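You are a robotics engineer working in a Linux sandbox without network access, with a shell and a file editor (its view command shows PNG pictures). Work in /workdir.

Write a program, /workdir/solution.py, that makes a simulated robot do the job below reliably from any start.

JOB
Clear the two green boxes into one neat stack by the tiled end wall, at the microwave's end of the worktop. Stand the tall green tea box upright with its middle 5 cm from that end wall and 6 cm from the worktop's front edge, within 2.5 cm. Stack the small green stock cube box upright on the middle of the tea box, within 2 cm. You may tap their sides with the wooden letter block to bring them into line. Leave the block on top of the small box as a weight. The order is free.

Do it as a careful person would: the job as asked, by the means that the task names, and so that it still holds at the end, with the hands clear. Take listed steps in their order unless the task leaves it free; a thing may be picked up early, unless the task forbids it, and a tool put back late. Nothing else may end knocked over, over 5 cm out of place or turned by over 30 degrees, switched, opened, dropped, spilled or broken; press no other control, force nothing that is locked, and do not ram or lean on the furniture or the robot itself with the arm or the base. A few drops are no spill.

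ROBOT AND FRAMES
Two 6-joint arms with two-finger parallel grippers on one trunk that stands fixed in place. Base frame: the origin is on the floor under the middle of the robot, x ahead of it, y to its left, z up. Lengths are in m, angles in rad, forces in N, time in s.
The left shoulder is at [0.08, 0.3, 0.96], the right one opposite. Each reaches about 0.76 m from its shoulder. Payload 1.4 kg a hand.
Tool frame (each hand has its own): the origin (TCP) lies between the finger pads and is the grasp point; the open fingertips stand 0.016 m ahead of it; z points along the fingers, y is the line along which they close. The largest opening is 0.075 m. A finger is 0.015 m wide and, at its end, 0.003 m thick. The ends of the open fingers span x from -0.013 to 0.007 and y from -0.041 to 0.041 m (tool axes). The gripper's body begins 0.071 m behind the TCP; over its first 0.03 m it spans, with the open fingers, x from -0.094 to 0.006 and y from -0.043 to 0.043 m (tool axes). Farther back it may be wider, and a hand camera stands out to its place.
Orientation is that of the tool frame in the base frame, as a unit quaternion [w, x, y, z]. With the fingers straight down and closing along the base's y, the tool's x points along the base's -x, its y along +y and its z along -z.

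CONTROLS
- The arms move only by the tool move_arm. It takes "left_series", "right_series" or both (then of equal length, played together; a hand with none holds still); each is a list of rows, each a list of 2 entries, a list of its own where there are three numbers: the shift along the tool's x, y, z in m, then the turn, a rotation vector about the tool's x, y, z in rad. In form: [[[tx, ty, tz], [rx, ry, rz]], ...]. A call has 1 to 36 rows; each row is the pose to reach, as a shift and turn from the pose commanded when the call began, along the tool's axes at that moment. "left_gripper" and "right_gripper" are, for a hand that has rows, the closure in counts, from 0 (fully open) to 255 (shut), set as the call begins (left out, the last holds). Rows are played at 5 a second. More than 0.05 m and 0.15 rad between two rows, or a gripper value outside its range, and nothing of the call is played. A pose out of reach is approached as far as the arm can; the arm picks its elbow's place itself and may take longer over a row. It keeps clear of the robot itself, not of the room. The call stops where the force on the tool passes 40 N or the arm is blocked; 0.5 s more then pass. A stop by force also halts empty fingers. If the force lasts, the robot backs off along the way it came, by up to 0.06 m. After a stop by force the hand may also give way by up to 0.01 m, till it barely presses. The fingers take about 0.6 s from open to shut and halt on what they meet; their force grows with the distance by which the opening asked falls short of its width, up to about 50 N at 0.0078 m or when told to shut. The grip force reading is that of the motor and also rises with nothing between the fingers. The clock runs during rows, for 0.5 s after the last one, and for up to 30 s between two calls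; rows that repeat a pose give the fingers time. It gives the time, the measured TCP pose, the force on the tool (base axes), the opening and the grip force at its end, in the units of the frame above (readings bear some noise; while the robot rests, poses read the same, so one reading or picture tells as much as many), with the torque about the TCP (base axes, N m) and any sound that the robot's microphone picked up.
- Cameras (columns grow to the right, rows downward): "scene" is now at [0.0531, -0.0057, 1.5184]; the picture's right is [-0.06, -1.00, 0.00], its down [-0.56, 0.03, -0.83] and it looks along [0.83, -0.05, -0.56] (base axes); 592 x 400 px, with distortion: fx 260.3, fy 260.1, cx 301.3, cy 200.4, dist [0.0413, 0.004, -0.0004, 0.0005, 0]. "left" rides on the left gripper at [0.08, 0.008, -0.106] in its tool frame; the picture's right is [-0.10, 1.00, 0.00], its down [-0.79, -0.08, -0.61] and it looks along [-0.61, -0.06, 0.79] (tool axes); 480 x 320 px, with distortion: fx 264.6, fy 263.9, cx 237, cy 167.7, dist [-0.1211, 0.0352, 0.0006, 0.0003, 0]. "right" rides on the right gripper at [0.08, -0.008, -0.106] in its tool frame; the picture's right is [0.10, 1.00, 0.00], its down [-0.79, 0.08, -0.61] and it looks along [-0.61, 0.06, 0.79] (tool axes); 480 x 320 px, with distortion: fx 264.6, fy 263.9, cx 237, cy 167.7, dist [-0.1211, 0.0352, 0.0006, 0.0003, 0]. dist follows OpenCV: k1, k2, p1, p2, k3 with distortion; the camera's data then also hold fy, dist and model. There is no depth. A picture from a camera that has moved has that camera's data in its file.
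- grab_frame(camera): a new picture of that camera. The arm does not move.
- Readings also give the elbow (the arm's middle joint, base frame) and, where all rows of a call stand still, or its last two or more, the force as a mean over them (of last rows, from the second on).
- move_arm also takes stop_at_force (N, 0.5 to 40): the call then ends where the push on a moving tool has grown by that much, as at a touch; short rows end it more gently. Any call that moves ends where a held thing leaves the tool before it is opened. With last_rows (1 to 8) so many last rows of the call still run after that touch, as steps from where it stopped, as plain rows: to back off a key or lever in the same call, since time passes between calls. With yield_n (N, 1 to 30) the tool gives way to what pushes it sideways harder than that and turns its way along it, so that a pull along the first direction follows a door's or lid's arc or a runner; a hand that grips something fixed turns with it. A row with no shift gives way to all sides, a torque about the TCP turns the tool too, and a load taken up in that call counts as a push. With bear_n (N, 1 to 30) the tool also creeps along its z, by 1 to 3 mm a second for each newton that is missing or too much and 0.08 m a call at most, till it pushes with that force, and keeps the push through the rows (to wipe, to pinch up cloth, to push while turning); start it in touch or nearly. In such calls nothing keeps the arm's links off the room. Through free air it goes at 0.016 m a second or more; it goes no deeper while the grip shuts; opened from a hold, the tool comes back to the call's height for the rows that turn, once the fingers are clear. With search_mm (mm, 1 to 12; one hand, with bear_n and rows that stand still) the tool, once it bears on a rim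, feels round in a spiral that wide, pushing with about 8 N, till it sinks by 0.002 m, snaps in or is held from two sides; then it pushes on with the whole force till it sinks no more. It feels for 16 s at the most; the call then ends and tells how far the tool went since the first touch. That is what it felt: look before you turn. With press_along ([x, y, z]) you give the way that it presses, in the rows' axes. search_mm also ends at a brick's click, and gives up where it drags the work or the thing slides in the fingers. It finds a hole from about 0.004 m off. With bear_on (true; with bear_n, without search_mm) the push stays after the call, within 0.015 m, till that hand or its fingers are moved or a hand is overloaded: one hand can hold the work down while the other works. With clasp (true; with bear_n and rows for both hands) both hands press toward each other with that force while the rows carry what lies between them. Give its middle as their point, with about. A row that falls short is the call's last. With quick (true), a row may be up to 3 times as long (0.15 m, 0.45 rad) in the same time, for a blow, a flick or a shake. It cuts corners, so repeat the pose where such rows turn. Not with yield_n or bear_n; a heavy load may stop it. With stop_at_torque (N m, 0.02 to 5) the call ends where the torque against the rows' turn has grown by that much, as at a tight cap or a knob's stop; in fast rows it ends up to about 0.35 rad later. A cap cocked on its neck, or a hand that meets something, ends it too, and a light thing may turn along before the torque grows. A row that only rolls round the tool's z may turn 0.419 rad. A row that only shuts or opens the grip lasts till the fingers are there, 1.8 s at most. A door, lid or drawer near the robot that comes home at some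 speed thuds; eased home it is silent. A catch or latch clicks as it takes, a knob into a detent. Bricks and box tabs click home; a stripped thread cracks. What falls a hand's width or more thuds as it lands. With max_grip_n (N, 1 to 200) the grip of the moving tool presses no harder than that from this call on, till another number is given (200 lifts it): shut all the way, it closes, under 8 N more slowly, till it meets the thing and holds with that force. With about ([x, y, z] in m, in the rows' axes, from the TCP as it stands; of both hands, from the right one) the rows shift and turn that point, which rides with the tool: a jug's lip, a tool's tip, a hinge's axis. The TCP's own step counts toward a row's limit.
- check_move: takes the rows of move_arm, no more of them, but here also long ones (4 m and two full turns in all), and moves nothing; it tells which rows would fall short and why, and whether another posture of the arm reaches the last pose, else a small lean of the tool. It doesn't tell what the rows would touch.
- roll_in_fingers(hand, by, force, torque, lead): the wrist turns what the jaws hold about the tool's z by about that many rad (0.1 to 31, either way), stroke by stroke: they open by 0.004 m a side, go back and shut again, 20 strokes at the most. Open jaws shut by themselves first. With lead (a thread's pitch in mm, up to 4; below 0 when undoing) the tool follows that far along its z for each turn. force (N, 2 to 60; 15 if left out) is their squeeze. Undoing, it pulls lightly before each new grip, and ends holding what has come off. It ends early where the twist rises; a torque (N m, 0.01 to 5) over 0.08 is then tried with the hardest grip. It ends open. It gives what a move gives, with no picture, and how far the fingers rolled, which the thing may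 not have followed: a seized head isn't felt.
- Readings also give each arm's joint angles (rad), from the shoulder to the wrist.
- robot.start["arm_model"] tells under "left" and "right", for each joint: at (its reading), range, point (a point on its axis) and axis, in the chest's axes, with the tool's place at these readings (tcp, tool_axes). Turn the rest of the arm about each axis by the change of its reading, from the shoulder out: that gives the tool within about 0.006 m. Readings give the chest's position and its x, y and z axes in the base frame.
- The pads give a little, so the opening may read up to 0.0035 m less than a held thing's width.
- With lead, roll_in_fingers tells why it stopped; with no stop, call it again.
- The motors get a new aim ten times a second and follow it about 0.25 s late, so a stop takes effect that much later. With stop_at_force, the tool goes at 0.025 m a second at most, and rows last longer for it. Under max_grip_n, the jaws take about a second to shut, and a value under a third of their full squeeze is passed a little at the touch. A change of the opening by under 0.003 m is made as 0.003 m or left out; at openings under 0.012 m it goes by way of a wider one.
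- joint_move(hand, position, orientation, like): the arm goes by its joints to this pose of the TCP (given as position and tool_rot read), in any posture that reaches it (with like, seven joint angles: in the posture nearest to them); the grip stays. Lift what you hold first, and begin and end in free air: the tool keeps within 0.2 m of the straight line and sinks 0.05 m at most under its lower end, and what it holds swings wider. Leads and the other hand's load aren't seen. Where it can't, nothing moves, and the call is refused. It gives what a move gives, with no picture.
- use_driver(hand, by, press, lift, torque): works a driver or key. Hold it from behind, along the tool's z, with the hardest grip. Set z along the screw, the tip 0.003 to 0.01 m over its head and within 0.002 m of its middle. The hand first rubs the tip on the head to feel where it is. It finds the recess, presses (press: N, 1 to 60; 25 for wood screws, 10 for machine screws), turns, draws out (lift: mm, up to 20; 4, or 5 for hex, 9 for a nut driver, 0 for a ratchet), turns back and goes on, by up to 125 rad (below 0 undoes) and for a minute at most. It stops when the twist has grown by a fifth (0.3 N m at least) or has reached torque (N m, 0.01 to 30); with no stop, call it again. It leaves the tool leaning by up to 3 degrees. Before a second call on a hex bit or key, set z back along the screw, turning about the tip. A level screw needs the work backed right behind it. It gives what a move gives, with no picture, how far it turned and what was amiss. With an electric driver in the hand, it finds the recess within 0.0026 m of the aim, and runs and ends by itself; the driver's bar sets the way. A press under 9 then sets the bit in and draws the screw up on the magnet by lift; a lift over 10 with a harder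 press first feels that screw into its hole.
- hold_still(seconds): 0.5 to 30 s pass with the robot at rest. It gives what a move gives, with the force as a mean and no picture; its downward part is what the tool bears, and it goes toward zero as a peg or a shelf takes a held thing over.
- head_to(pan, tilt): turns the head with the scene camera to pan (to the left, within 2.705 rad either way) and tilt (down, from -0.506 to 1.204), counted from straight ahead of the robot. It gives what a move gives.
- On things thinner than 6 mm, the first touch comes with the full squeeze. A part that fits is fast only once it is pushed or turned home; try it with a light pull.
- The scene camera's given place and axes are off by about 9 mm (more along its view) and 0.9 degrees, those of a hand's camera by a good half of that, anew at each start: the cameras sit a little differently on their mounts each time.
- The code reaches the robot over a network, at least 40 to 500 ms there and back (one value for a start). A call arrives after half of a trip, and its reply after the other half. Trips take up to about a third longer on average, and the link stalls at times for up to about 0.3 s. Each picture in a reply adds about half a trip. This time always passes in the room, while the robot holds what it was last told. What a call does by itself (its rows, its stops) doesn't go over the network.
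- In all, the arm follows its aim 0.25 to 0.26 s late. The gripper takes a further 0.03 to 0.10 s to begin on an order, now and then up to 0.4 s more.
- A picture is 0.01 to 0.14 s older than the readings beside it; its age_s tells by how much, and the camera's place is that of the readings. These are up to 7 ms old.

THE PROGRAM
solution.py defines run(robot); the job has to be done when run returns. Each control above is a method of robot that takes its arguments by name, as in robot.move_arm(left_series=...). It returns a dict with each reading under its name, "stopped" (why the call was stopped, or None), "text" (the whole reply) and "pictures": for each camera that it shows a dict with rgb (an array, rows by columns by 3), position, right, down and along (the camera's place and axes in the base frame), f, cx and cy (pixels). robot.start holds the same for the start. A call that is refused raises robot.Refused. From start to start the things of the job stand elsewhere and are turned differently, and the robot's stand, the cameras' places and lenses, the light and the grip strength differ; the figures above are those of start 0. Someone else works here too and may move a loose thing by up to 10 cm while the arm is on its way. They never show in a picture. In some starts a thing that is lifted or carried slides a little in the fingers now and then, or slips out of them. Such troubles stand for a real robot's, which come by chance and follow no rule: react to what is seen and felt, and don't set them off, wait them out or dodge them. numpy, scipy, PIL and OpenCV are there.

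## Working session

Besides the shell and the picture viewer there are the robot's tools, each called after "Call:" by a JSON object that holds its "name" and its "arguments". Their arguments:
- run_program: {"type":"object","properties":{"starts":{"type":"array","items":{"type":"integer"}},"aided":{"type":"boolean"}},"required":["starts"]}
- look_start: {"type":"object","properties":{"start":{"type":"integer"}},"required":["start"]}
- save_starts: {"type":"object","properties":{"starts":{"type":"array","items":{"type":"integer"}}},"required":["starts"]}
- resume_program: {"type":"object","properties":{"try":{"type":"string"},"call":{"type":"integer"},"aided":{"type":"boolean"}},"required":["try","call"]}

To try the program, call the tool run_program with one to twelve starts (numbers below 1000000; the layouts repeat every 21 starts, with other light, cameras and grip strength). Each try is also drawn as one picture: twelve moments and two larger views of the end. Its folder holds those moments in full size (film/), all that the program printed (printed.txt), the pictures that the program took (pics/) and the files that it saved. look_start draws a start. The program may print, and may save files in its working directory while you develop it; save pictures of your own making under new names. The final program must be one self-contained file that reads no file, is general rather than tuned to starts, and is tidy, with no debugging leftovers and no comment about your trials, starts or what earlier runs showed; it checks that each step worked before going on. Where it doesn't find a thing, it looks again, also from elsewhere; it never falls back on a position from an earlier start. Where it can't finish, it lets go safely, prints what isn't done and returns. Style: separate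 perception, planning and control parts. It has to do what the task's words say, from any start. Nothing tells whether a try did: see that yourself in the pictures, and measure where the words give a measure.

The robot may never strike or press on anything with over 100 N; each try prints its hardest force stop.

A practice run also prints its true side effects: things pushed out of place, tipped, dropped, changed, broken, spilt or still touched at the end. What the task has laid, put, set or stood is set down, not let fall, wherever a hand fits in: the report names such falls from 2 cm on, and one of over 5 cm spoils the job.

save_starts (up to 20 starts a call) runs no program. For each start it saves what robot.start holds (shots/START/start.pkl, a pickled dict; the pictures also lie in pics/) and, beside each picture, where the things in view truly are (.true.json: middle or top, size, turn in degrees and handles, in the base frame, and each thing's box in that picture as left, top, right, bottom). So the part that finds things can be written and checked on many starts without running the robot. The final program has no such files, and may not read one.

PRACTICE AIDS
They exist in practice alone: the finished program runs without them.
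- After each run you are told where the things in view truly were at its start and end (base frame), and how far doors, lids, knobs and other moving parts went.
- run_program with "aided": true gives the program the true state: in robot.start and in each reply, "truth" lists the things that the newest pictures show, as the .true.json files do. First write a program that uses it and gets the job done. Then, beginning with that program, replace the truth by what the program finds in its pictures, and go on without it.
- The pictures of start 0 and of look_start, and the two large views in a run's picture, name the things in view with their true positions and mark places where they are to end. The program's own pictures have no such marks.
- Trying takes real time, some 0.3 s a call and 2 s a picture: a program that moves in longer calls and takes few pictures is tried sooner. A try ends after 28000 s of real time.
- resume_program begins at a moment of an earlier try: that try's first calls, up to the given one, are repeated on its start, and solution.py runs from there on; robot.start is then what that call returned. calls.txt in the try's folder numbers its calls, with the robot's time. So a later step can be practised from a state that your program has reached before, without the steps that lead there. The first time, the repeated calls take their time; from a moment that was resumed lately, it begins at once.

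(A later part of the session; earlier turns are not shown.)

View /tmp/s.png

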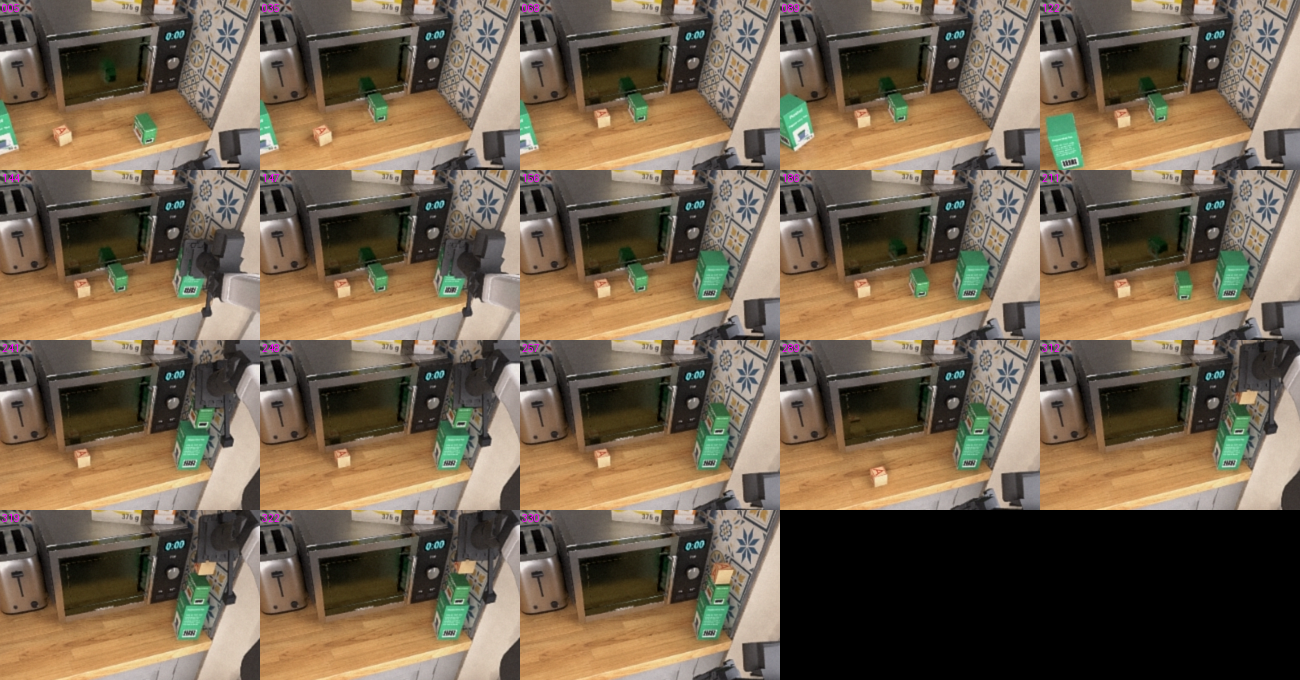

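Call:
{"name": "run_program", "arguments": {"starts": [112,113,114,115,116,117,118,119,120]}}

```text
start 112: the program ran to its end; ended at 419 s after 268 calls; force stops 0; side effects: none; picture: runs/019_start112/film.png
truly, at the start (base frame, m): box of peppermint tea middle [0.637, 0.097, 0.975], turned -86.0 degrees; box of stock cubes middle [0.604, -0.274, 0.94], turned -180.0 degrees; letter block a middle [0.602, -0.111, 0.93], turned 2.0 degrees; washing machine power button middle [0.478, 0.314, 0.787], slid to -0.0 (shut 0.0, open 0.003); washing machine start button middle [0.478, 0.279, 0.745], slid to -0.0 (shut 0.0, open 0.003); washing machine programme dial middle [0.471, 0.521, 0.765], turned to 0.0 degrees (shut 0.0, open 240.0); stop button middle [0.732, -0.459, 0.953], slid to -0.0 (shut 0.0, open 0.002); door middle [0.748, -0.266, 1.043], turned to 0.0 degrees (shut 0.0, open 100.0); start button middle [0.732, -0.503, 0.953], slid to -0.0 (shut 0.0, open 0.002); time dial middle [0.723, -0.481, 1.048], turned to 0.0 degrees (shut 0.0, open 330.0); back door handle middle [0.411, -0.692, 1.07], turned to -0.0 degrees (shut 0.0, open 40.0); washing machine detergent drawer middle [0.544, 0.693, 0.757], slid to 0.0 (shut 0.0, open 0.16)
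truly, at the end (base frame, m): box of peppermint tea middle [0.585, -0.483, 0.975], turned -16.0 degrees; worktop over the washer top [0.831, 0.154, 0.91], turned -180.0 degrees; box of stock cubes middle [0.584, -0.486, 1.07], turned 165.0 degrees; letter block a middle [0.581, -0.486, 1.12], turned -11.0 degrees; washing machine power button middle [0.478, 0.314, 0.787], slid to -0.0 (shut 0.0, open 0.003); washing machine start button middle [0.478, 0.279, 0.745], slid to -0.0 (shut 0.0, open 0.003); back door handle middle [0.411, -0.692, 1.07], turned to -0.0 degrees (shut 0.0, open 40.0); back door thumb-turn middle [0.45, -0.71, 0.95], turned to 90.0 degrees (shut 90.0, open 0.0); stop button middle [0.732, -0.459, 0.953], slid to -0.0 (shut 0.0, open 0.002)
truly, parts that move: washing machine power button slides from 0 (shut) to 3 (open) mm: -0 at the start, -0 to -0 on the way, -0 at the end; washing machine start button slides from 0 (shut) to 3 (open) mm: -0 at the start, -0 to -0 on the way, -0 at the end; washing machine programme dial turns from 0 (shut) to 240 (open) degrees: 0 at the start, 0 to 0 on the way, 0 at the end; stop button slides from 0 (shut) to 2 (open) mm: -0 at the start, -0 to -0 on the way, -0 at the end; door turns from 0 (shut) to 100 (open) degrees: 0 at the start, 0 to 0 on the way, 0 at the end; start button slides from 0 (shut) to 2 (open) mm: -0 at the start, -0 to -0 on the way, -0 at the end; time dial turns from 0 (shut) to 330 (open) degrees: 0 at the start, 0 to 0 on the way, 0 at the end; back door handle turns from 0 (shut) to 40 (open) degrees: -0 at the start, -0 to -0 on the way, -0 at the end
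Setback: the stock cube box has moved
Setback: the stock cube box has moved
Setback: the letter block has slid in the fingers
Done: the stack stands, with the block on top.

start 113: the program ran to its end; ended at 359 s after 236 calls; force stops 0; side effects: none; picture: runs/019_start113/film.png
truly, at the start (base frame, m): box of peppermint tea middle [0.617, 0.03, 0.975], turned 89.0 degrees; worktop over the washer top [0.831, 0.154, 0.91], turned -180.0 degrees; box of stock cubes middle [0.654, -0.196, 0.94], turned -180.0 degrees; letter block a middle [0.586, -0.068, 0.93], turned 99.0 degrees; washing machine power button middle [0.478, 0.314, 0.787], slid to -0.0 (shut 0.0, open 0.003); washing machine start button middle [0.478, 0.279, 0.745], slid to -0.0 (shut 0.0, open 0.003); washing machine programme dial middle [0.471, 0.521, 0.765], turned to 0.0 degrees (shut 0.0, open 240.0); stop button middle [0.732, -0.459, 0.953], slid to -0.0 (shut 0.0, open 0.002); door middle [0.748, -0.266, 1.043], turned to 0.0 degrees (shut 0.0, open 100.0); start button middle [0.732, -0.503, 0.953], slid to -0.0 (shut 0.0, open 0.002); time dial middle [0.723, -0.481, 1.048], turned to 0.0 degrees (shut 0.0, open 330.0); back door thumb-turn middle [0.45, -0.71, 0.95], turned to 90.0 degrees (shut 90.0, open 0.0); back door handle middle [0.411, -0.692, 1.07], turned to -0.0 degrees (shut 0.0, open 40.0); washing machine detergent drawer middle [0.544, 0.693, 0.757], slid to 0.0 (shut 0.0, open 0.16)
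truly, at the end (base frame, m): box of peppermint tea middle [0.585, -0.483, 0.975], turned 165.0 degrees; worktop over the washer top [0.831, 0.154, 0.91], turned -180.0 degrees; box of stock cubes middle [0.581, -0.484, 1.07], turned 167.0 degrees; letter block a middle [0.581, -0.483, 1.12], turned 79.0 degrees; washing machine power button middle [0.478, 0.314, 0.787], slid to -0.0 (shut 0.0, open 0.003); washing machine start button middle [0.478, 0.279, 0.745], slid to -0.0 (shut 0.0, open 0.003); back door handle middle [0.411, -0.692, 1.07], turned to -0.0 degrees (shut 0.0, open 40.0); back door thumb-turn middle [0.45, -0.71, 0.95], turned to 90.0 degrees (shut 90.0, open 0.0); stop button middle [0.732, -0.459, 0.953], slid to -0.0 (shut 0.0, open 0.002)
truly, parts that move: washing machine power button slides from 0 (shut) to 3 (open) mm: -0 at the start, -0 to -0 on the way, -0 at the end; washing machine start button slides from 0 (shut) to 3 (open) mm: -0 at the start, -0 to -0 on the way, -0 at the end; washing machine programme dial turns from 0 (shut) to 240 (open) degrees: 0 at the start, 0 to 0 on the way, 0 at the end; stop button slides from 0 (shut) to 2 (open) mm: -0 at the start, -0 to -0 on the way, -0 at the end; door turns from 0 (shut) to 100 (open) degrees: 0 at the start, 0 to 0 on the way, 0 at the end; start button slides from 0 (shut) to 2 (open) mm: -0 at the start, -0 to -0 on the way, -0 at the end; time dial turns from 0 (shut) to 330 (open) degrees: 0 at the start, 0 to 0 on the way, 0 at the end; back door thumb-turn turns from 90 (shut) to 0 (open) degrees: 90 at the start, 90 to 90 on the way, 90 at the end
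Done: the stack stands, with the block on top.

start 114: the program ran to its end; ended at 246 s after 193 calls; force stops 0; side effects: none; picture: runs/019_start114/film.png
truly, at the start (base frame, m): box of peppermint tea middle [0.597, 0.092, 0.975], turned -180.0 degrees; box of stock cubes middle [0.543, -0.285, 0.94], turned -180.0 degrees; letter block a middle [0.553, -0.14, 0.93], turned 116.0 degrees; washing machine power button middle [0.428, 0.314, 0.787], slid to -0.0 (shut 0.0, open 0.003); washing machine start button middle [0.428, 0.279, 0.745], slid to -0.0 (shut 0.0, open 0.003); washing machine programme dial middle [0.421, 0.521, 0.765], turned to 0.0 degrees (shut 0.0, open 240.0); door middle [0.698, -0.266, 1.043], turned to 0.0 degrees (shut 0.0, open 100.0); time dial middle [0.673, -0.481, 1.048], turned to 0.0 degrees (shut 0.0, open 330.0); back door thumb-turn middle [0.4, -0.71, 0.95], turned to 90.0 degrees (shut 90.0, open 0.0); back door handle middle [0.361, -0.692, 1.07], turned to -0.0 degrees (shut 0.0, open 40.0)
truly, at the end (base frame, m): box of peppermint tea middle [0.541, -0.474, 0.975], turned 164.0 degrees; worktop over the washer top [0.781, 0.154, 0.91], turned -180.0 degrees; box of stock cubes middle [0.534, -0.471, 1.07], turned 168.0 degrees; letter block a middle [0.527, -0.47, 1.12], turned 79.0 degrees; washing machine power button middle [0.428, 0.314, 0.787], slid to -0.0 (shut 0.0, open 0.003); washing machine start button middle [0.428, 0.279, 0.745], slid to -0.0 (shut 0.0, open 0.003); washing machine programme dial middle [0.421, 0.521, 0.765], turned to 0.0 degrees (shut 0.0, open 240.0); back door handle middle [0.361, -0.692, 1.07], turned to -0.0 degrees (shut 0.0, open 40.0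); back door thumb-turn middle [0.4, -0.71, 0.95], turned to 90.0 degrees (shut 90.0, open 0.0); stop button middle [0.682, -0.459, 0.953], slid to -0.0 (shut 0.0, open 0.002); door middle [0.698, -0.266, 1.043], turned to 0.0 degrees (shut 0.0, open 100.0); time dial middle [0.673, -0.481, 1.048], turned to 0.0 degrees (shut 0.0, open 330.0); start button middle [0.682, -0.503, 0.953], slid to -0.0 (shut 0.0, open 0.002)
truly, parts that move: washing machine power button slides from 0 (shut) to 3 (open) mm: -0 at the start, -0 to -0 on the way, -0 at the end; washing machine start button slides from 0 (shut) to 3 (open) mm: -0 at the start, -0 to -0 on the way, -0 at the end; washing machine programme dial turns from 0 (shut) to 240 (open) degrees: 0 at the start, 0 to 0 on the way, 0 at the end; door turns from 0 (shut) to 100 (open) degrees: 0 at the start, 0 to 0 on the way, 0 at the end; time dial turns from 0 (shut) to 330 (open) degrees: 0 at the start, 0 to 0 on the way, 0 at the end; back door thumb-turn turns from 90 (shut) to 0 (open) degrees: 90 at the start, 90 to 90 on the way, 90 at the end; back door handle turns from 0 (shut) to 40 (open) degrees: -0 at the start, -0 to -0 on the way, -0 at the end; stop button slides from 0 (shut) to 2 (open) mm: -0 at the start, -0 to -0 on the way, -0 at the end
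Setback: the stock cube box is not where it was
Setback: the stock cube box has slid in the fingers
Done: the stack stands, with the block on top.

start 115: the program ran to its end; ended at 379 s after 234 calls; force stops 0; side effects: none; picture: runs/019_start115/film.png
truly, at the start (base frame, m): box of peppermint tea middle [0.66, 0.018, 0.975], turned -10.0 degrees; worktop over the washer top [0.831, 0.154, 0.91], turned -180.0 degrees; box of stock cubes middle [0.635, -0.209, 0.94], turned -180.0 degrees; letter block a middle [0.625, -0.132, 0.93], turned 38.0 degrees; washing machine power button middle [0.478, 0.314, 0.787], slid to -0.0 (shut 0.0, open 0.003); washing machine start button middle [0.478, 0.279, 0.745], slid to -0.0 (shut 0.0, open 0.003); washing machine programme dial middle [0.471, 0.521, 0.765], turned to 0.0 degrees (shut 0.0, open 240.0); stop button middle [0.732, -0.459, 0.953], slid to -0.0 (shut 0.0, open 0.002); door middle [0.748, -0.266, 1.043], turned to 0.0 degrees (shut 0.0, open 100.0); start button middle [0.732, -0.503, 0.953], slid to -0.0 (shut 0.0, open 0.002); time dial middle [0.723, -0.481, 1.048], turned to 0.0 degrees (shut 0.0, open 330.0); back door thumb-turn middle [0.45, -0.71, 0.95], turned to 90.0 degrees (shut 90.0, open 0.0); back door handle middle [0.411, -0.692, 1.07], turned to -0.0 degrees (shut 0.0, open 40.0); washing machine detergent drawer middle [0.544, 0.693, 0.757], slid to 0.0 (shut 0.0, open 0.16)
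truly, at the end (base frame, m): box of peppermint tea middle [0.586, -0.483, 0.975], turned -15.0 degrees; worktop over the washer top [0.831, 0.154, 0.91], turned -180.0 degrees; box of stock cubes middle [0.585, -0.483, 1.07], turned 165.0 degrees; letter block a middle [0.584, -0.48, 1.12], turned -12.0 degrees; washing machine power button middle [0.478, 0.314, 0.787], slid to -0.0 (shut 0.0, open 0.003); washing machine start button middle [0.478, 0.279, 0.745], slid to -0.0 (shut 0.0, open 0.003); back door handle middle [0.411, -0.692, 1.07], turned to -0.0 degrees (shut 0.0, open 40.0); back door thumb-turn middle [0.45, -0.71, 0.95], turned to 90.0 degrees (shut 90.0, open 0.0); stop button middle [0.732, -0.459, 0.953], slid to -0.0 (shut 0.0, open 0.002); time dial middle [0.723, -0.481, 1.048], turned to 0.0 degrees (shut 0.0, open 330.0); door middle [0.748, -0.266, 1.043], turned to 0.0 degrees (shut 0.0, open 100.0); start button middle [0.732, -0.503, 0.953], slid to -0.0 (shut 0.0, open 0.002)
truly, parts that move: washing machine power button slides from 0 (shut) to 3 (open) mm: -0 at the start, -0 to -0 on the way, -0 at the end; washing machine start button slides from 0 (shut) to 3 (open) mm: -0 at the start, -0 to -0 on the way, -0 at the end; washing machine programme dial turns from 0 (shut) to 240 (open) degrees: 0 at the start, 0 to 0 on the way, 0 at the end; stop button slides from 0 (shut) to 2 (open) mm: -0 at the start, -0 to -0 on the way, -0 at the end; door turns from 0 (shut) to 100 (open) degrees: 0 at the start, 0 to 0 on the way, 0 at the end; start button slides from 0 (shut) to 2 (open) mm: -0 at the start, -0 to -0 on the way, -0 at the end; time dial turns from 0 (shut) to 330 (open) degrees: 0 at the start, 0 to 0 on the way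, 0 at the end; back door thumb-turn turns from 90 (shut) to 0 (open) degrees: 90 at the start, 90 to 90 on the way, 90 at the end
Done: the stack stands, with the block on top.

start 116: the program ran to its end; ended at 287 s after 215 calls; force stops 0; side effects: none; picture: runs/019_start116/film.png
truly, at the start (base frame, m): box of peppermint tea middle [0.627, 0.021, 0.975], turned 170.0 degrees; worktop over the washer top [0.831, 0.154, 0.91], turned -180.0 degrees; box of stock cubes middle [0.625, -0.346, 0.94], turned -180.0 degrees; letter block a middle [0.596, -0.184, 0.93], turned -57.0 degrees; washing machine power button middle [0.478, 0.314, 0.787], slid to -0.0 (shut 0.0, open 0.003); washing machine start button middle [0.478, 0.279, 0.745], slid to -0.0 (shut 0.0, open 0.003); washing machine programme dial middle [0.471, 0.521, 0.765], turned to 0.0 degrees (shut 0.0, open 240.0); stop button middle [0.732, -0.459, 0.953], slid to -0.0 (shut 0.0, open 0.002); door middle [0.748, -0.266, 1.043], turned to 0.0 degrees (shut 0.0, open 100.0); start button middle [0.732, -0.503, 0.953], slid to -0.0 (shut 0.0, open 0.002); time dial middle [0.723, -0.481, 1.048], turned to 0.0 degrees (shut 0.0, open 330.0); back door handle middle [0.411, -0.692, 1.07], turned to -0.0 degrees (shut 0.0, open 40.0); washing machine detergent drawer middle [0.544, 0.693, 0.757], slid to 0.0 (shut 0.0, open 0.16)
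truly, at the end (base frame, m): box of peppermint tea middle [0.582, -0.48, 0.975], turned 165.0 degrees; worktop over the washer top [0.831, 0.154, 0.91], turned -180.0 degrees; box of stock cubes middle [0.575, -0.479, 1.07], turned 166.0 degrees; letter block a middle [0.57, -0.479, 1.12], turned -102.0 degrees; washing machine power button middle [0.478, 0.314, 0.787], slid to -0.0 (shut 0.0, open 0.003); washing machine start button middle [0.478, 0.279, 0.745], slid to -0.0 (shut 0.0, open 0.003); back door handle middle [0.411, -0.692, 1.07], turned to -0.0 degrees (shut 0.0, open 40.0); back door thumb-turn middle [0.45, -0.71, 0.95], turned to 90.0 degrees (shut 90.0, open 0.0); stop button middle [0.732, -0.459, 0.953], slid to -0.0 (shut 0.0, open 0.002); time dial middle [0.723, -0.481, 1.048], turned to 0.0 degrees (shut 0.0, open 330.0)
truly, parts that move: washing machine power button slides from 0 (shut) to 3 (open) mm: -0 at the start, -0 to -0 on the way, -0 at the end; washing machine start button slides from 0 (shut) to 3 (open) mm: -0 at the start, -0 to -0 on the way, -0 at the end; washing machine programme dial turns from 0 (shut) to 240 (open) degrees: 0 at the start, 0 to 0 on the way, 0 at the end; stop button slides from 0 (shut) to 2 (open) mm: -0 at the start, -0 to -0 on the way, -0 at the end; door turns from 0 (shut) to 100 (open) degrees: 0 at the start, 0 to 0 on the way, 0 at the end; start button slides from 0 (shut) to 2 (open) mm: -0 at the start, -0 to -0 on the way, -0 at the end; time dial turns from 0 (shut) to 330 (open) degrees: 0 at the start, 0 to 0 on the way, 0 at the end; back door handle turns from 0 (shut) to 40 (open) degrees: -0 at the start, -0 to -0 on the way, -0 at the end
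Done: the stack stands, with the block on top.

start 117: the program ran to its end; ended at 386 s after 311 calls; force stops 0; side effects: none; picture: runs/019_start117/film.png
truly, at the start (base frame, m): box of peppermint tea middle [0.626, 0.007, 0.975], turned -87.0 degrees; worktop over the washer top [0.781, 0.154, 0.91], turned -180.0 degrees; letter block a middle [0.562, -0.107, 0.93], turned -74.0 degrees; washing machine power button middle [0.428, 0.314, 0.787], slid to -0.0 (shut 0.0, open 0.003); washing machine start button middle [0.428, 0.279, 0.745], slid to -0.0 (shut 0.0, open 0.003); washing machine programme dial middle [0.421, 0.521, 0.765], turned to 0.0 degrees (shut 0.0, open 240.0); door middle [0.698, -0.266, 1.043], turned to 0.0 degrees (shut 0.0, open 100.0); time dial middle [0.673, -0.481, 1.048], turned to 0.0 degrees (shut 0.0, open 330.0); washing machine detergent drawer middle [0.494, 0.693, 0.757], slid to 0.0 (shut 0.0, open 0.16); back door handle middle [0.361, -0.692, 1.07], turned to -0.0 degrees (shut 0.0, open 40.0)
truly, at the end (base frame, m): box of peppermint tea middle [0.536, -0.484, 0.975], turned -15.0 degrees; worktop over the washer top [0.781, 0.154, 0.91], turned -180.0 degrees; box of stock cubes middle [0.533, -0.485, 1.07], turned 166.0 degrees; letter block a middle [0.532, -0.486, 1.12], turned -101.0 degrees; washing machine power button middle [0.428, 0.314, 0.787], slid to -0.0 (shut 0.0, open 0.003); washing machine start button middle [0.428, 0.279, 0.745], slid to -0.0 (shut 0.0, open 0.003); washing machine programme dial middle [0.421, 0.521, 0.765], turned to 0.0 degrees (shut 0.0, open 240.0); back door handle middle [0.361, -0.692, 1.07], turned to -0.0 degrees (shut 0.0,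 open 40.0); back door thumb-turn middle [0.4, -0.71, 0.95], turned to 90.0 degrees (shut 90.0, open 0.0); stop button middle [0.682, -0.459, 0.953], slid to -0.0 (shut 0.0, open 0.002); door middle [0.698, -0.266, 1.043], turned to 0.0 degrees (shut 0.0, open 100.0); time dial middle [0.673, -0.481, 1.048], turned to 0.0 degrees (shut 0.0, open 330.0); start button middle [0.682, -0.503, 0.953], slid to -0.0 (shut 0.0, open 0.002)
truly, parts that move: washing machine power button slides from 0 (shut) to 3 (open) mm: -0 at the start, -0 to -0 on the way, -0 at the end; washing machine start button slides from 0 (shut) to 3 (open) mm: -0 at the start, -0 to -0 on the way, -0 at the end; washing machine programme dial turns from 0 (shut) to 240 (open) degrees: 0 at the start, 0 to 0 on the way, 0 at the end; door turns from 0 (shut) to 100 (open) degrees: 0 at the start, 0 to 0 on the way, 0 at the end; time dial turns from 0 (shut) to 330 (open) degrees: 0 at the start, 0 to 0 on the way, 0 at the end; washing machine detergent drawer slides from 0 (shut) to 160 (open) mm: 0 at the start, 0 to 0 on the way, 0 at the end; back door handle turns from 0 (shut) to 40 (open) degrees: -0 at the start, -0 to -0 on the way, -0 at the end; back door thumb-turn turns from 90 (shut) to 0 (open) degrees: 90 at the start, 90 to 90 on the way, 90 at the end
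Setback: the stock cube box has slid in the fingers
Setback: the stock cube box has slid in the fingers
Setback: the letter block has slid in the fingers
Done: the stack stands, with the block on top.

start 118: the program ran to its end; ended at 314 s after 232 calls; force stops 0; side effects: none; picture: runs/019_start118/film.png
truly, at the start (base frame, m): box of peppermint tea middle [0.62, 0.052, 0.975], turned -83.0 degrees; worktop over the washer top [0.781, 0.154, 0.91], turned -180.0 degrees; box of stock cubes middle [0.55, -0.255, 0.94], turned -180.0 degrees; letter block a middle [0.561, -0.128, 0.93], turned 115.0 degrees; washing machine power button middle [0.428, 0.314, 0.787], slid to -0.0 (shut 0.0, open 0.003); washing machine start button middle [0.428, 0.279, 0.745], slid to -0.0 (shut 0.0, open 0.003); washing machine programme dial middle [0.421, 0.521, 0.765], turned to 0.0 degrees (shut 0.0, open 240.0); door middle [0.698, -0.266, 1.043], turned to 0.0 degrees (shut 0.0, open 100.0); time dial middle [0.673, -0.481, 1.048], turned to 0.0 degrees (shut 0.0, open 330.0); back door thumb-turn middle [0.4, -0.71, 0.95], turned to 90.0 degrees (shut 90.0, open 0.0); washing machine detergent drawer middle [0.494, 0.693, 0.757], slid to 0.0 (shut 0.0, open 0.16); back door handle middle [0.361, -0.692, 1.07], turned to -0.0 degrees (shut 0.0, open 40.0)
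truly, at the end (base frame, m): box of peppermint tea middle [0.538, -0.482, 0.975], turned -16.0 degrees; worktop over the washer top [0.781, 0.154, 0.91], turned -180.0 degrees; box of stock cubes middle [0.535, -0.478, 1.07], turned 167.0 degrees; letter block a middle [0.531, -0.477, 1.12], turned 80.0 degrees; washing machine power button middle [0.428, 0.314, 0.787], slid to -0.0 (shut 0.0, open 0.003); washing machine start button middle [0.428, 0.279, 0.745], slid to -0.0 (shut 0.0, open 0.003); washing machine programme dial middle [0.421, 0.521, 0.765], turned to 0.0 degrees (shut 0.0, open 240.0); back door handle middle [0.361, -0.692, 1.07], turned to -0.0 degrees (shut 0.0, open 40.0); back door thumb-turn middle [0.4, -0.71, 0.95], turned to 90.0 degrees (shut 90.0, open 0.0); stop button middle [0.682, -0.459, 0.953], slid to -0.0 (shut 0.0, open 0.002); door middle [0.698, -0.266, 1.043], turned to 0.0 degrees (shut 0.0, open 100.0); time dial middle [0.673, -0.481, 1.048], turned to 0.0 degrees (shut 0.0, open 330.0); start button middle [0.682, -0.503, 0.953], slid to -0.0 (shut 0.0, open 0.002)
truly, parts that move: washing machine power button slides from 0 (shut) to 3 (open) mm: -0 at the start, -0 to -0 on the way, -0 at the end; washing machine start button slides from 0 (shut) to 3 (open) mm: -0 at the start, -0 to -0 on the way, -0 at the end; washing machine programme dial turns from 0 (shut) to 240 (open) degrees: 0 at the start, 0 to 0 on the way, 0 at the end; door turns from 0 (shut) to 100 (open) degrees: 0 at the start, 0 to 0 on the way, 0 at the end; time dial turns from 0 (shut) to 330 (open) degrees: 0 at the start, 0 to 0 on the way, 0 at the end; back door thumb-turn turns from 90 (shut) to 0 (open) degrees: 90 at the start, 90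 to 90 on the way, 90 at the end; washing machine detergent drawer slides from 0 (shut) to 160 (open) mm: 0 at the start, 0 to 0 on the way, 0 at the end; back door handle turns from 0 (shut) to 40 (open) degrees: -0 at the start, -0 to -0 on the way, -0 at the end
Setback: the stock cube box is not where it was
Setback: the tea box has slid in the fingers
Done: the stack stands, with the block on top.

start 119: the program ran to its end; ended at 393 s after 252 calls; force stops 0; side effects: none; picture: runs/019_start119/film.png
truly, at the start (base frame, m): box of peppermint tea middle [0.666, 0.125, 0.975], turned -90.0 degrees; letter block a middle [0.636, -0.105, 0.93], turned -75.0 degrees; washing machine power button middle [0.478, 0.314, 0.787], slid to -0.0 (shut 0.0, open 0.003); washing machine start button middle [0.478, 0.279, 0.745], slid to -0.0 (shut 0.0, open 0.003); washing machine programme dial middle [0.471, 0.521, 0.765], turned to 0.0 degrees (shut 0.0, open 240.0); stop button middle [0.732, -0.459, 0.953], slid to -0.0 (shut 0.0, open 0.002); door middle [0.748, -0.266, 1.043], turned to 0.0 degrees (shut 0.0, open 100.0); start button middle [0.732, -0.503, 0.953], slid to -0.0 (shut 0.0, open 0.002); time dial middle [0.723, -0.481, 1.048], turned to 0.0 degrees (shut 0.0, open 330.0); back door handle middle [0.411, -0.692, 1.07], turned to -0.0 degrees (shut 0.0, open 40.0); washing machine detergent drawer middle [0.544, 0.693, 0.757], slid to 0.0 (shut 0.0, open 0.16)
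truly, at the end (base frame, m): box of peppermint tea middle [0.587, -0.482, 0.975], turned -15.0 degrees; worktop over the washer top [0.831, 0.154, 0.91], turned -180.0 degrees; box of stock cubes middle [0.582, -0.484, 1.07], turned 169.0 degrees; letter block a middle [0.579, -0.484, 1.12], turned -99.0 degrees; washing machine power button middle [0.478, 0.314, 0.787], slid to -0.0 (shut 0.0, open 0.003); washing machine start button middle [0.478, 0.279, 0.745], slid to -0.0 (shut 0.0, open 0.003); back door handle middle [0.411, -0.692, 1.07], turned to -0.0 degrees (shut 0.0, open 40.0); back door thumb-turn middle [0.45, -0.71, 0.95], turned to 90.0 degrees (shut 90.0, open 0.0)
truly, parts that move: washing machine power button slides from 0 (shut) to 3 (open) mm: -0 at the start, -0 to -0 on the way, -0 at the end; washing machine start button slides from 0 (shut) to 3 (open) mm: -0 at the start, -0 to -0 on the way, -0 at the end; washing machine programme dial turns from 0 (shut) to 240 (open) degrees: 0 at the start, 0 to 0 on the way, 0 at the end; stop button slides from 0 (shut) to 2 (open) mm: -0 at the start, -0 to -0 on the way, -0 at the end; door turns from 0 (shut) to 100 (open) degrees: 0 at the start, 0 to 0 on the way, 0 at the end; start button slides from 0 (shut) to 2 (open) mm: -0 at the start, -0 to -0 on the way, -0 at the end; time dial turns from 0 (shut) to 330 (open) degrees: 0 at the start, 0 to 0 on the way, 0 at the end; back door handle turns from 0 (shut) to 40 (open) degrees: -0 at the start, -0 to -0 on the way, -0 at the end
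Setback: the stock cube box has moved
Setback: the letter block has slid in the fingers
Done: the stack stands, with the block on top.

start 120: the program ran to its end; ended at 393 s after 241 calls; force stops 0; side effects: none; picture: runs/019_start120/film.png
truly, at the start (base frame, m): box of peppermint tea middle [0.636, 0.004, 0.975], turned 87.0 degrees; worktop over the washer top [0.831, 0.154, 0.91], turned -180.0 degrees; box of stock cubes middle [0.639, -0.313, 0.94], turned -180.0 degrees; letter block a middle [0.588, -0.113, 0.93], turned -40.0 degrees; washing machine power button middle [0.478, 0.314, 0.787], slid to -0.0 (shut 0.0, open 0.003); washing machine start button middle [0.478, 0.279, 0.745], slid to -0.0 (shut 0.0, open 0.003); washing machine programme dial middle [0.471, 0.521, 0.765], turned to 0.0 degrees (shut 0.0, open 240.0); stop button middle [0.732, -0.459, 0.953], slid to -0.0 (shut 0.0, open 0.002); door middle [0.748, -0.266, 1.043], turned to 0.0 degrees (shut 0.0, open 100.0); start button middle [0.732, -0.503, 0.953], slid to -0.0 (shut 0.0, open 0.002); time dial middle [0.723, -0.481, 1.048], turned to 0.0 degrees (shut 0.0, open 330.0); washing machine detergent drawer middle [0.544, 0.693, 0.757], slid to 0.0 (shut 0.0, open 0.16); back door handle middle [0.411, -0.692, 1.07], turned to -0.0 degrees (shut 0.0, open 40.0)
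truly, at the end (base frame, m): box of peppermint tea middle [0.582, -0.483, 0.975], turned 164.0 degrees; worktop over the washer top [0.831, 0.154, 0.91], turned -180.0 degrees; box of stock cubes middle [0.578, -0.483, 1.07], turned 165.0 degrees; letter block a middle [0.575, -0.482, 1.12], turned -13.0 degrees; washing machine power button middle [0.478, 0.314, 0.787], slid to -0.0 (shut 0.0, open 0.003); washing machine start button middle [0.478, 0.279, 0.745], slid to -0.0 (shut 0.0, open 0.003); back door handle middle [0.411, -0.692, 1.07], turned to -0.0 degrees (shut 0.0, open 40.0); back door thumb-turn middle [0.45, -0.71, 0.95], turned to 90.0 degrees (shut 90.0, open 0.0); stop button middle [0.732, -0.459, 0.953], slid to -0.0 (shut 0.0, open 0.002); time dial middle [0.723, -0.481, 1.048], turned to 0.0 degrees (shut 0.0, open 330.0)
truly, parts that move: washing machine power button slides from 0 (shut) to 3 (open) mm: -0 at the start, -0 to -0 on the way, -0 at the end; washing machine start button slides from 0 (shut) to 3 (open) mm: -0 at the start, -0 to -0 on the way, -0 at the end; washing machine programme dial turns from 0 (shut) to 240 (open) degrees: 0 at the start, 0 to 0 on the way, 0 at the end; stop button slides from 0 (shut) to 2 (open) mm: -0 at the start, -0 to -0 on the way, -0 at the end; door turns from 0 (shut) to 100 (open) degrees: 0 at the start, 0 to 0 on the way, 0 at the end; start button slides from 0 (shut) to 2 (open) mm: -0 at the start, -0 to -0 on the way, -0 at the end; time dial turns from 0 (shut) to 330 (open) degrees: 0 at the start, 0 to 0 on the way, 0 at the end; washing machine detergent drawer slides from 0 (shut) to 160 (open) mm: 0 at the start, 0 to 0 on the way, 0 at the end
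Done: the stack stands, with the block on top.
```

```bash
cd /workdir; for d in runs/018_* runs/019_*; do cmp -s solution.py $d/solution.py || echo "differs: $d"; done; echo "tries: $(ls -d runs/018_* runs/019_* | wc -l)"; echo "done: $(grep -l '^Done' runs/01[89]_*/printed.txt | wc -l)"; echo "slid: $(grep -l 'slid in the fingers' runs/01[89]_*/printed.txt | wc -l)"; echo "slipped out: $(grep -l 'left the tool\|slipped out' runs/01[89]_*/printed.txt)"; cat runs/01[89]_*/printed.txt | sort | uniq -c | cut -c1-120; grep -n "truth\|pickle\|open(\|FAULT" solution.py
python - <<'EOF'
import numpy as np
A,B,C=(580,-490),(530,-490),(530,-440)
ends={100:(A,577,-490,573,-489,570,-489),101:(A,583,-482,578,-486,569,-487),102:(B,537,-482,538,-481,534,-480),103:(A,585,-479,584,-481,582,-481),
104:(A,588,-484,584,-485,583,-483),105:(A,582,-484,578,-484,571,-484),106:(A,585,-478,584,-478,583,-476),107:(B,536,-483,532,-483,530,-482),
108:(C,535,-430,533,-428,531,-425),109:(A,584,-485,584,-485,583,-487),110:(A,585,-481,585,-481,582,-480),111:(C,537,-434,538,-434,536,-436),
112:(A,585,-483,584,-486,581,-486),113:(A,585,-483,581,-484,581,-483),114:(B,541,-474,534,-471,527,-470),115:(A,586,-483,585,-483,584,-480),
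116:(A,582,-480,575,-479,570,-479),117:(B,536,-484,533,-485,532,-486),118:(B,538,-482,535,-478,531,-477),119:(A,587,-482,582,-484,579,-484),120:(A,582,-483,578,-483,575,-482)}
d=np.array([np.linalg.norm(np.diff(np.array([*v[0],*v[1:]]).reshape(4,2),axis=0),axis=1) for v in ends.values()])
print('mm tea/stock/block  max',d.max(0).round(1),'mean',d.mean(0).round(1))
EOF
```

```text
tries: 21
done: 21
slid: 9
slipped out: runs/018_start110/printed.txt
     21 Done: the stack stands, with the block on top.
      2 Setback: stopped in row 7 (right hand): the held thing left the tool; the commanded pose is now the measured one
      8 Setback: the letter block has slid in the fingers
      1 Setback: the letter block is not where it was
      4 Setback: the stock cube box has moved
      5 Setback: the stock cube box has slid in the fingers
      7 Setback: the stock cube box is not where it was
      1 Setback: the tea box has moved
      1 Setback: the tea box has slid in the fingers
mm tea/stock/block  max [19.4  7.6  9.1] mean [9.7 3.4 3.6]
```

View /workdir/runs/019_start114/film.png

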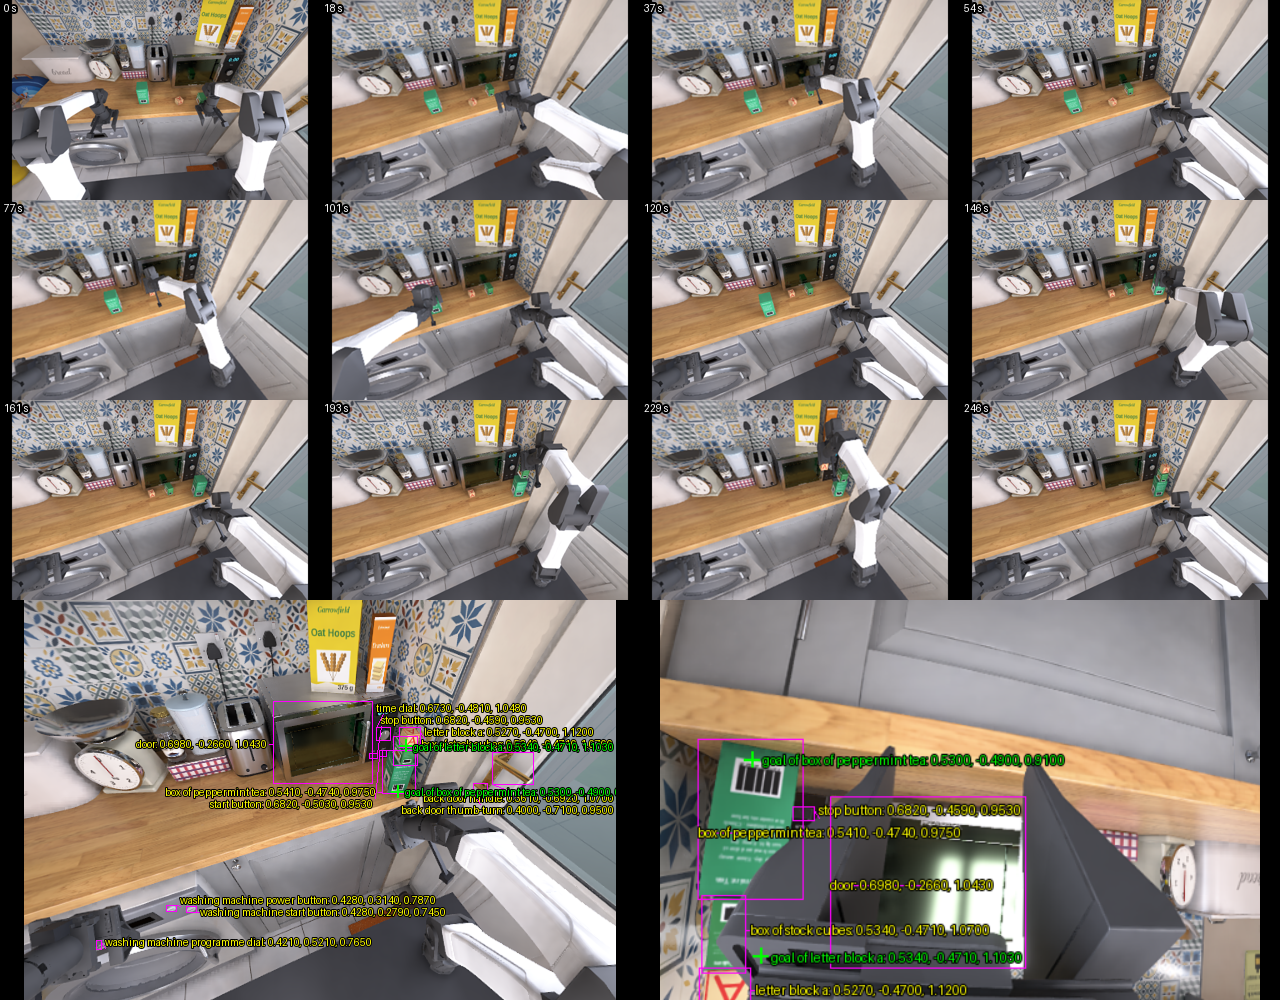

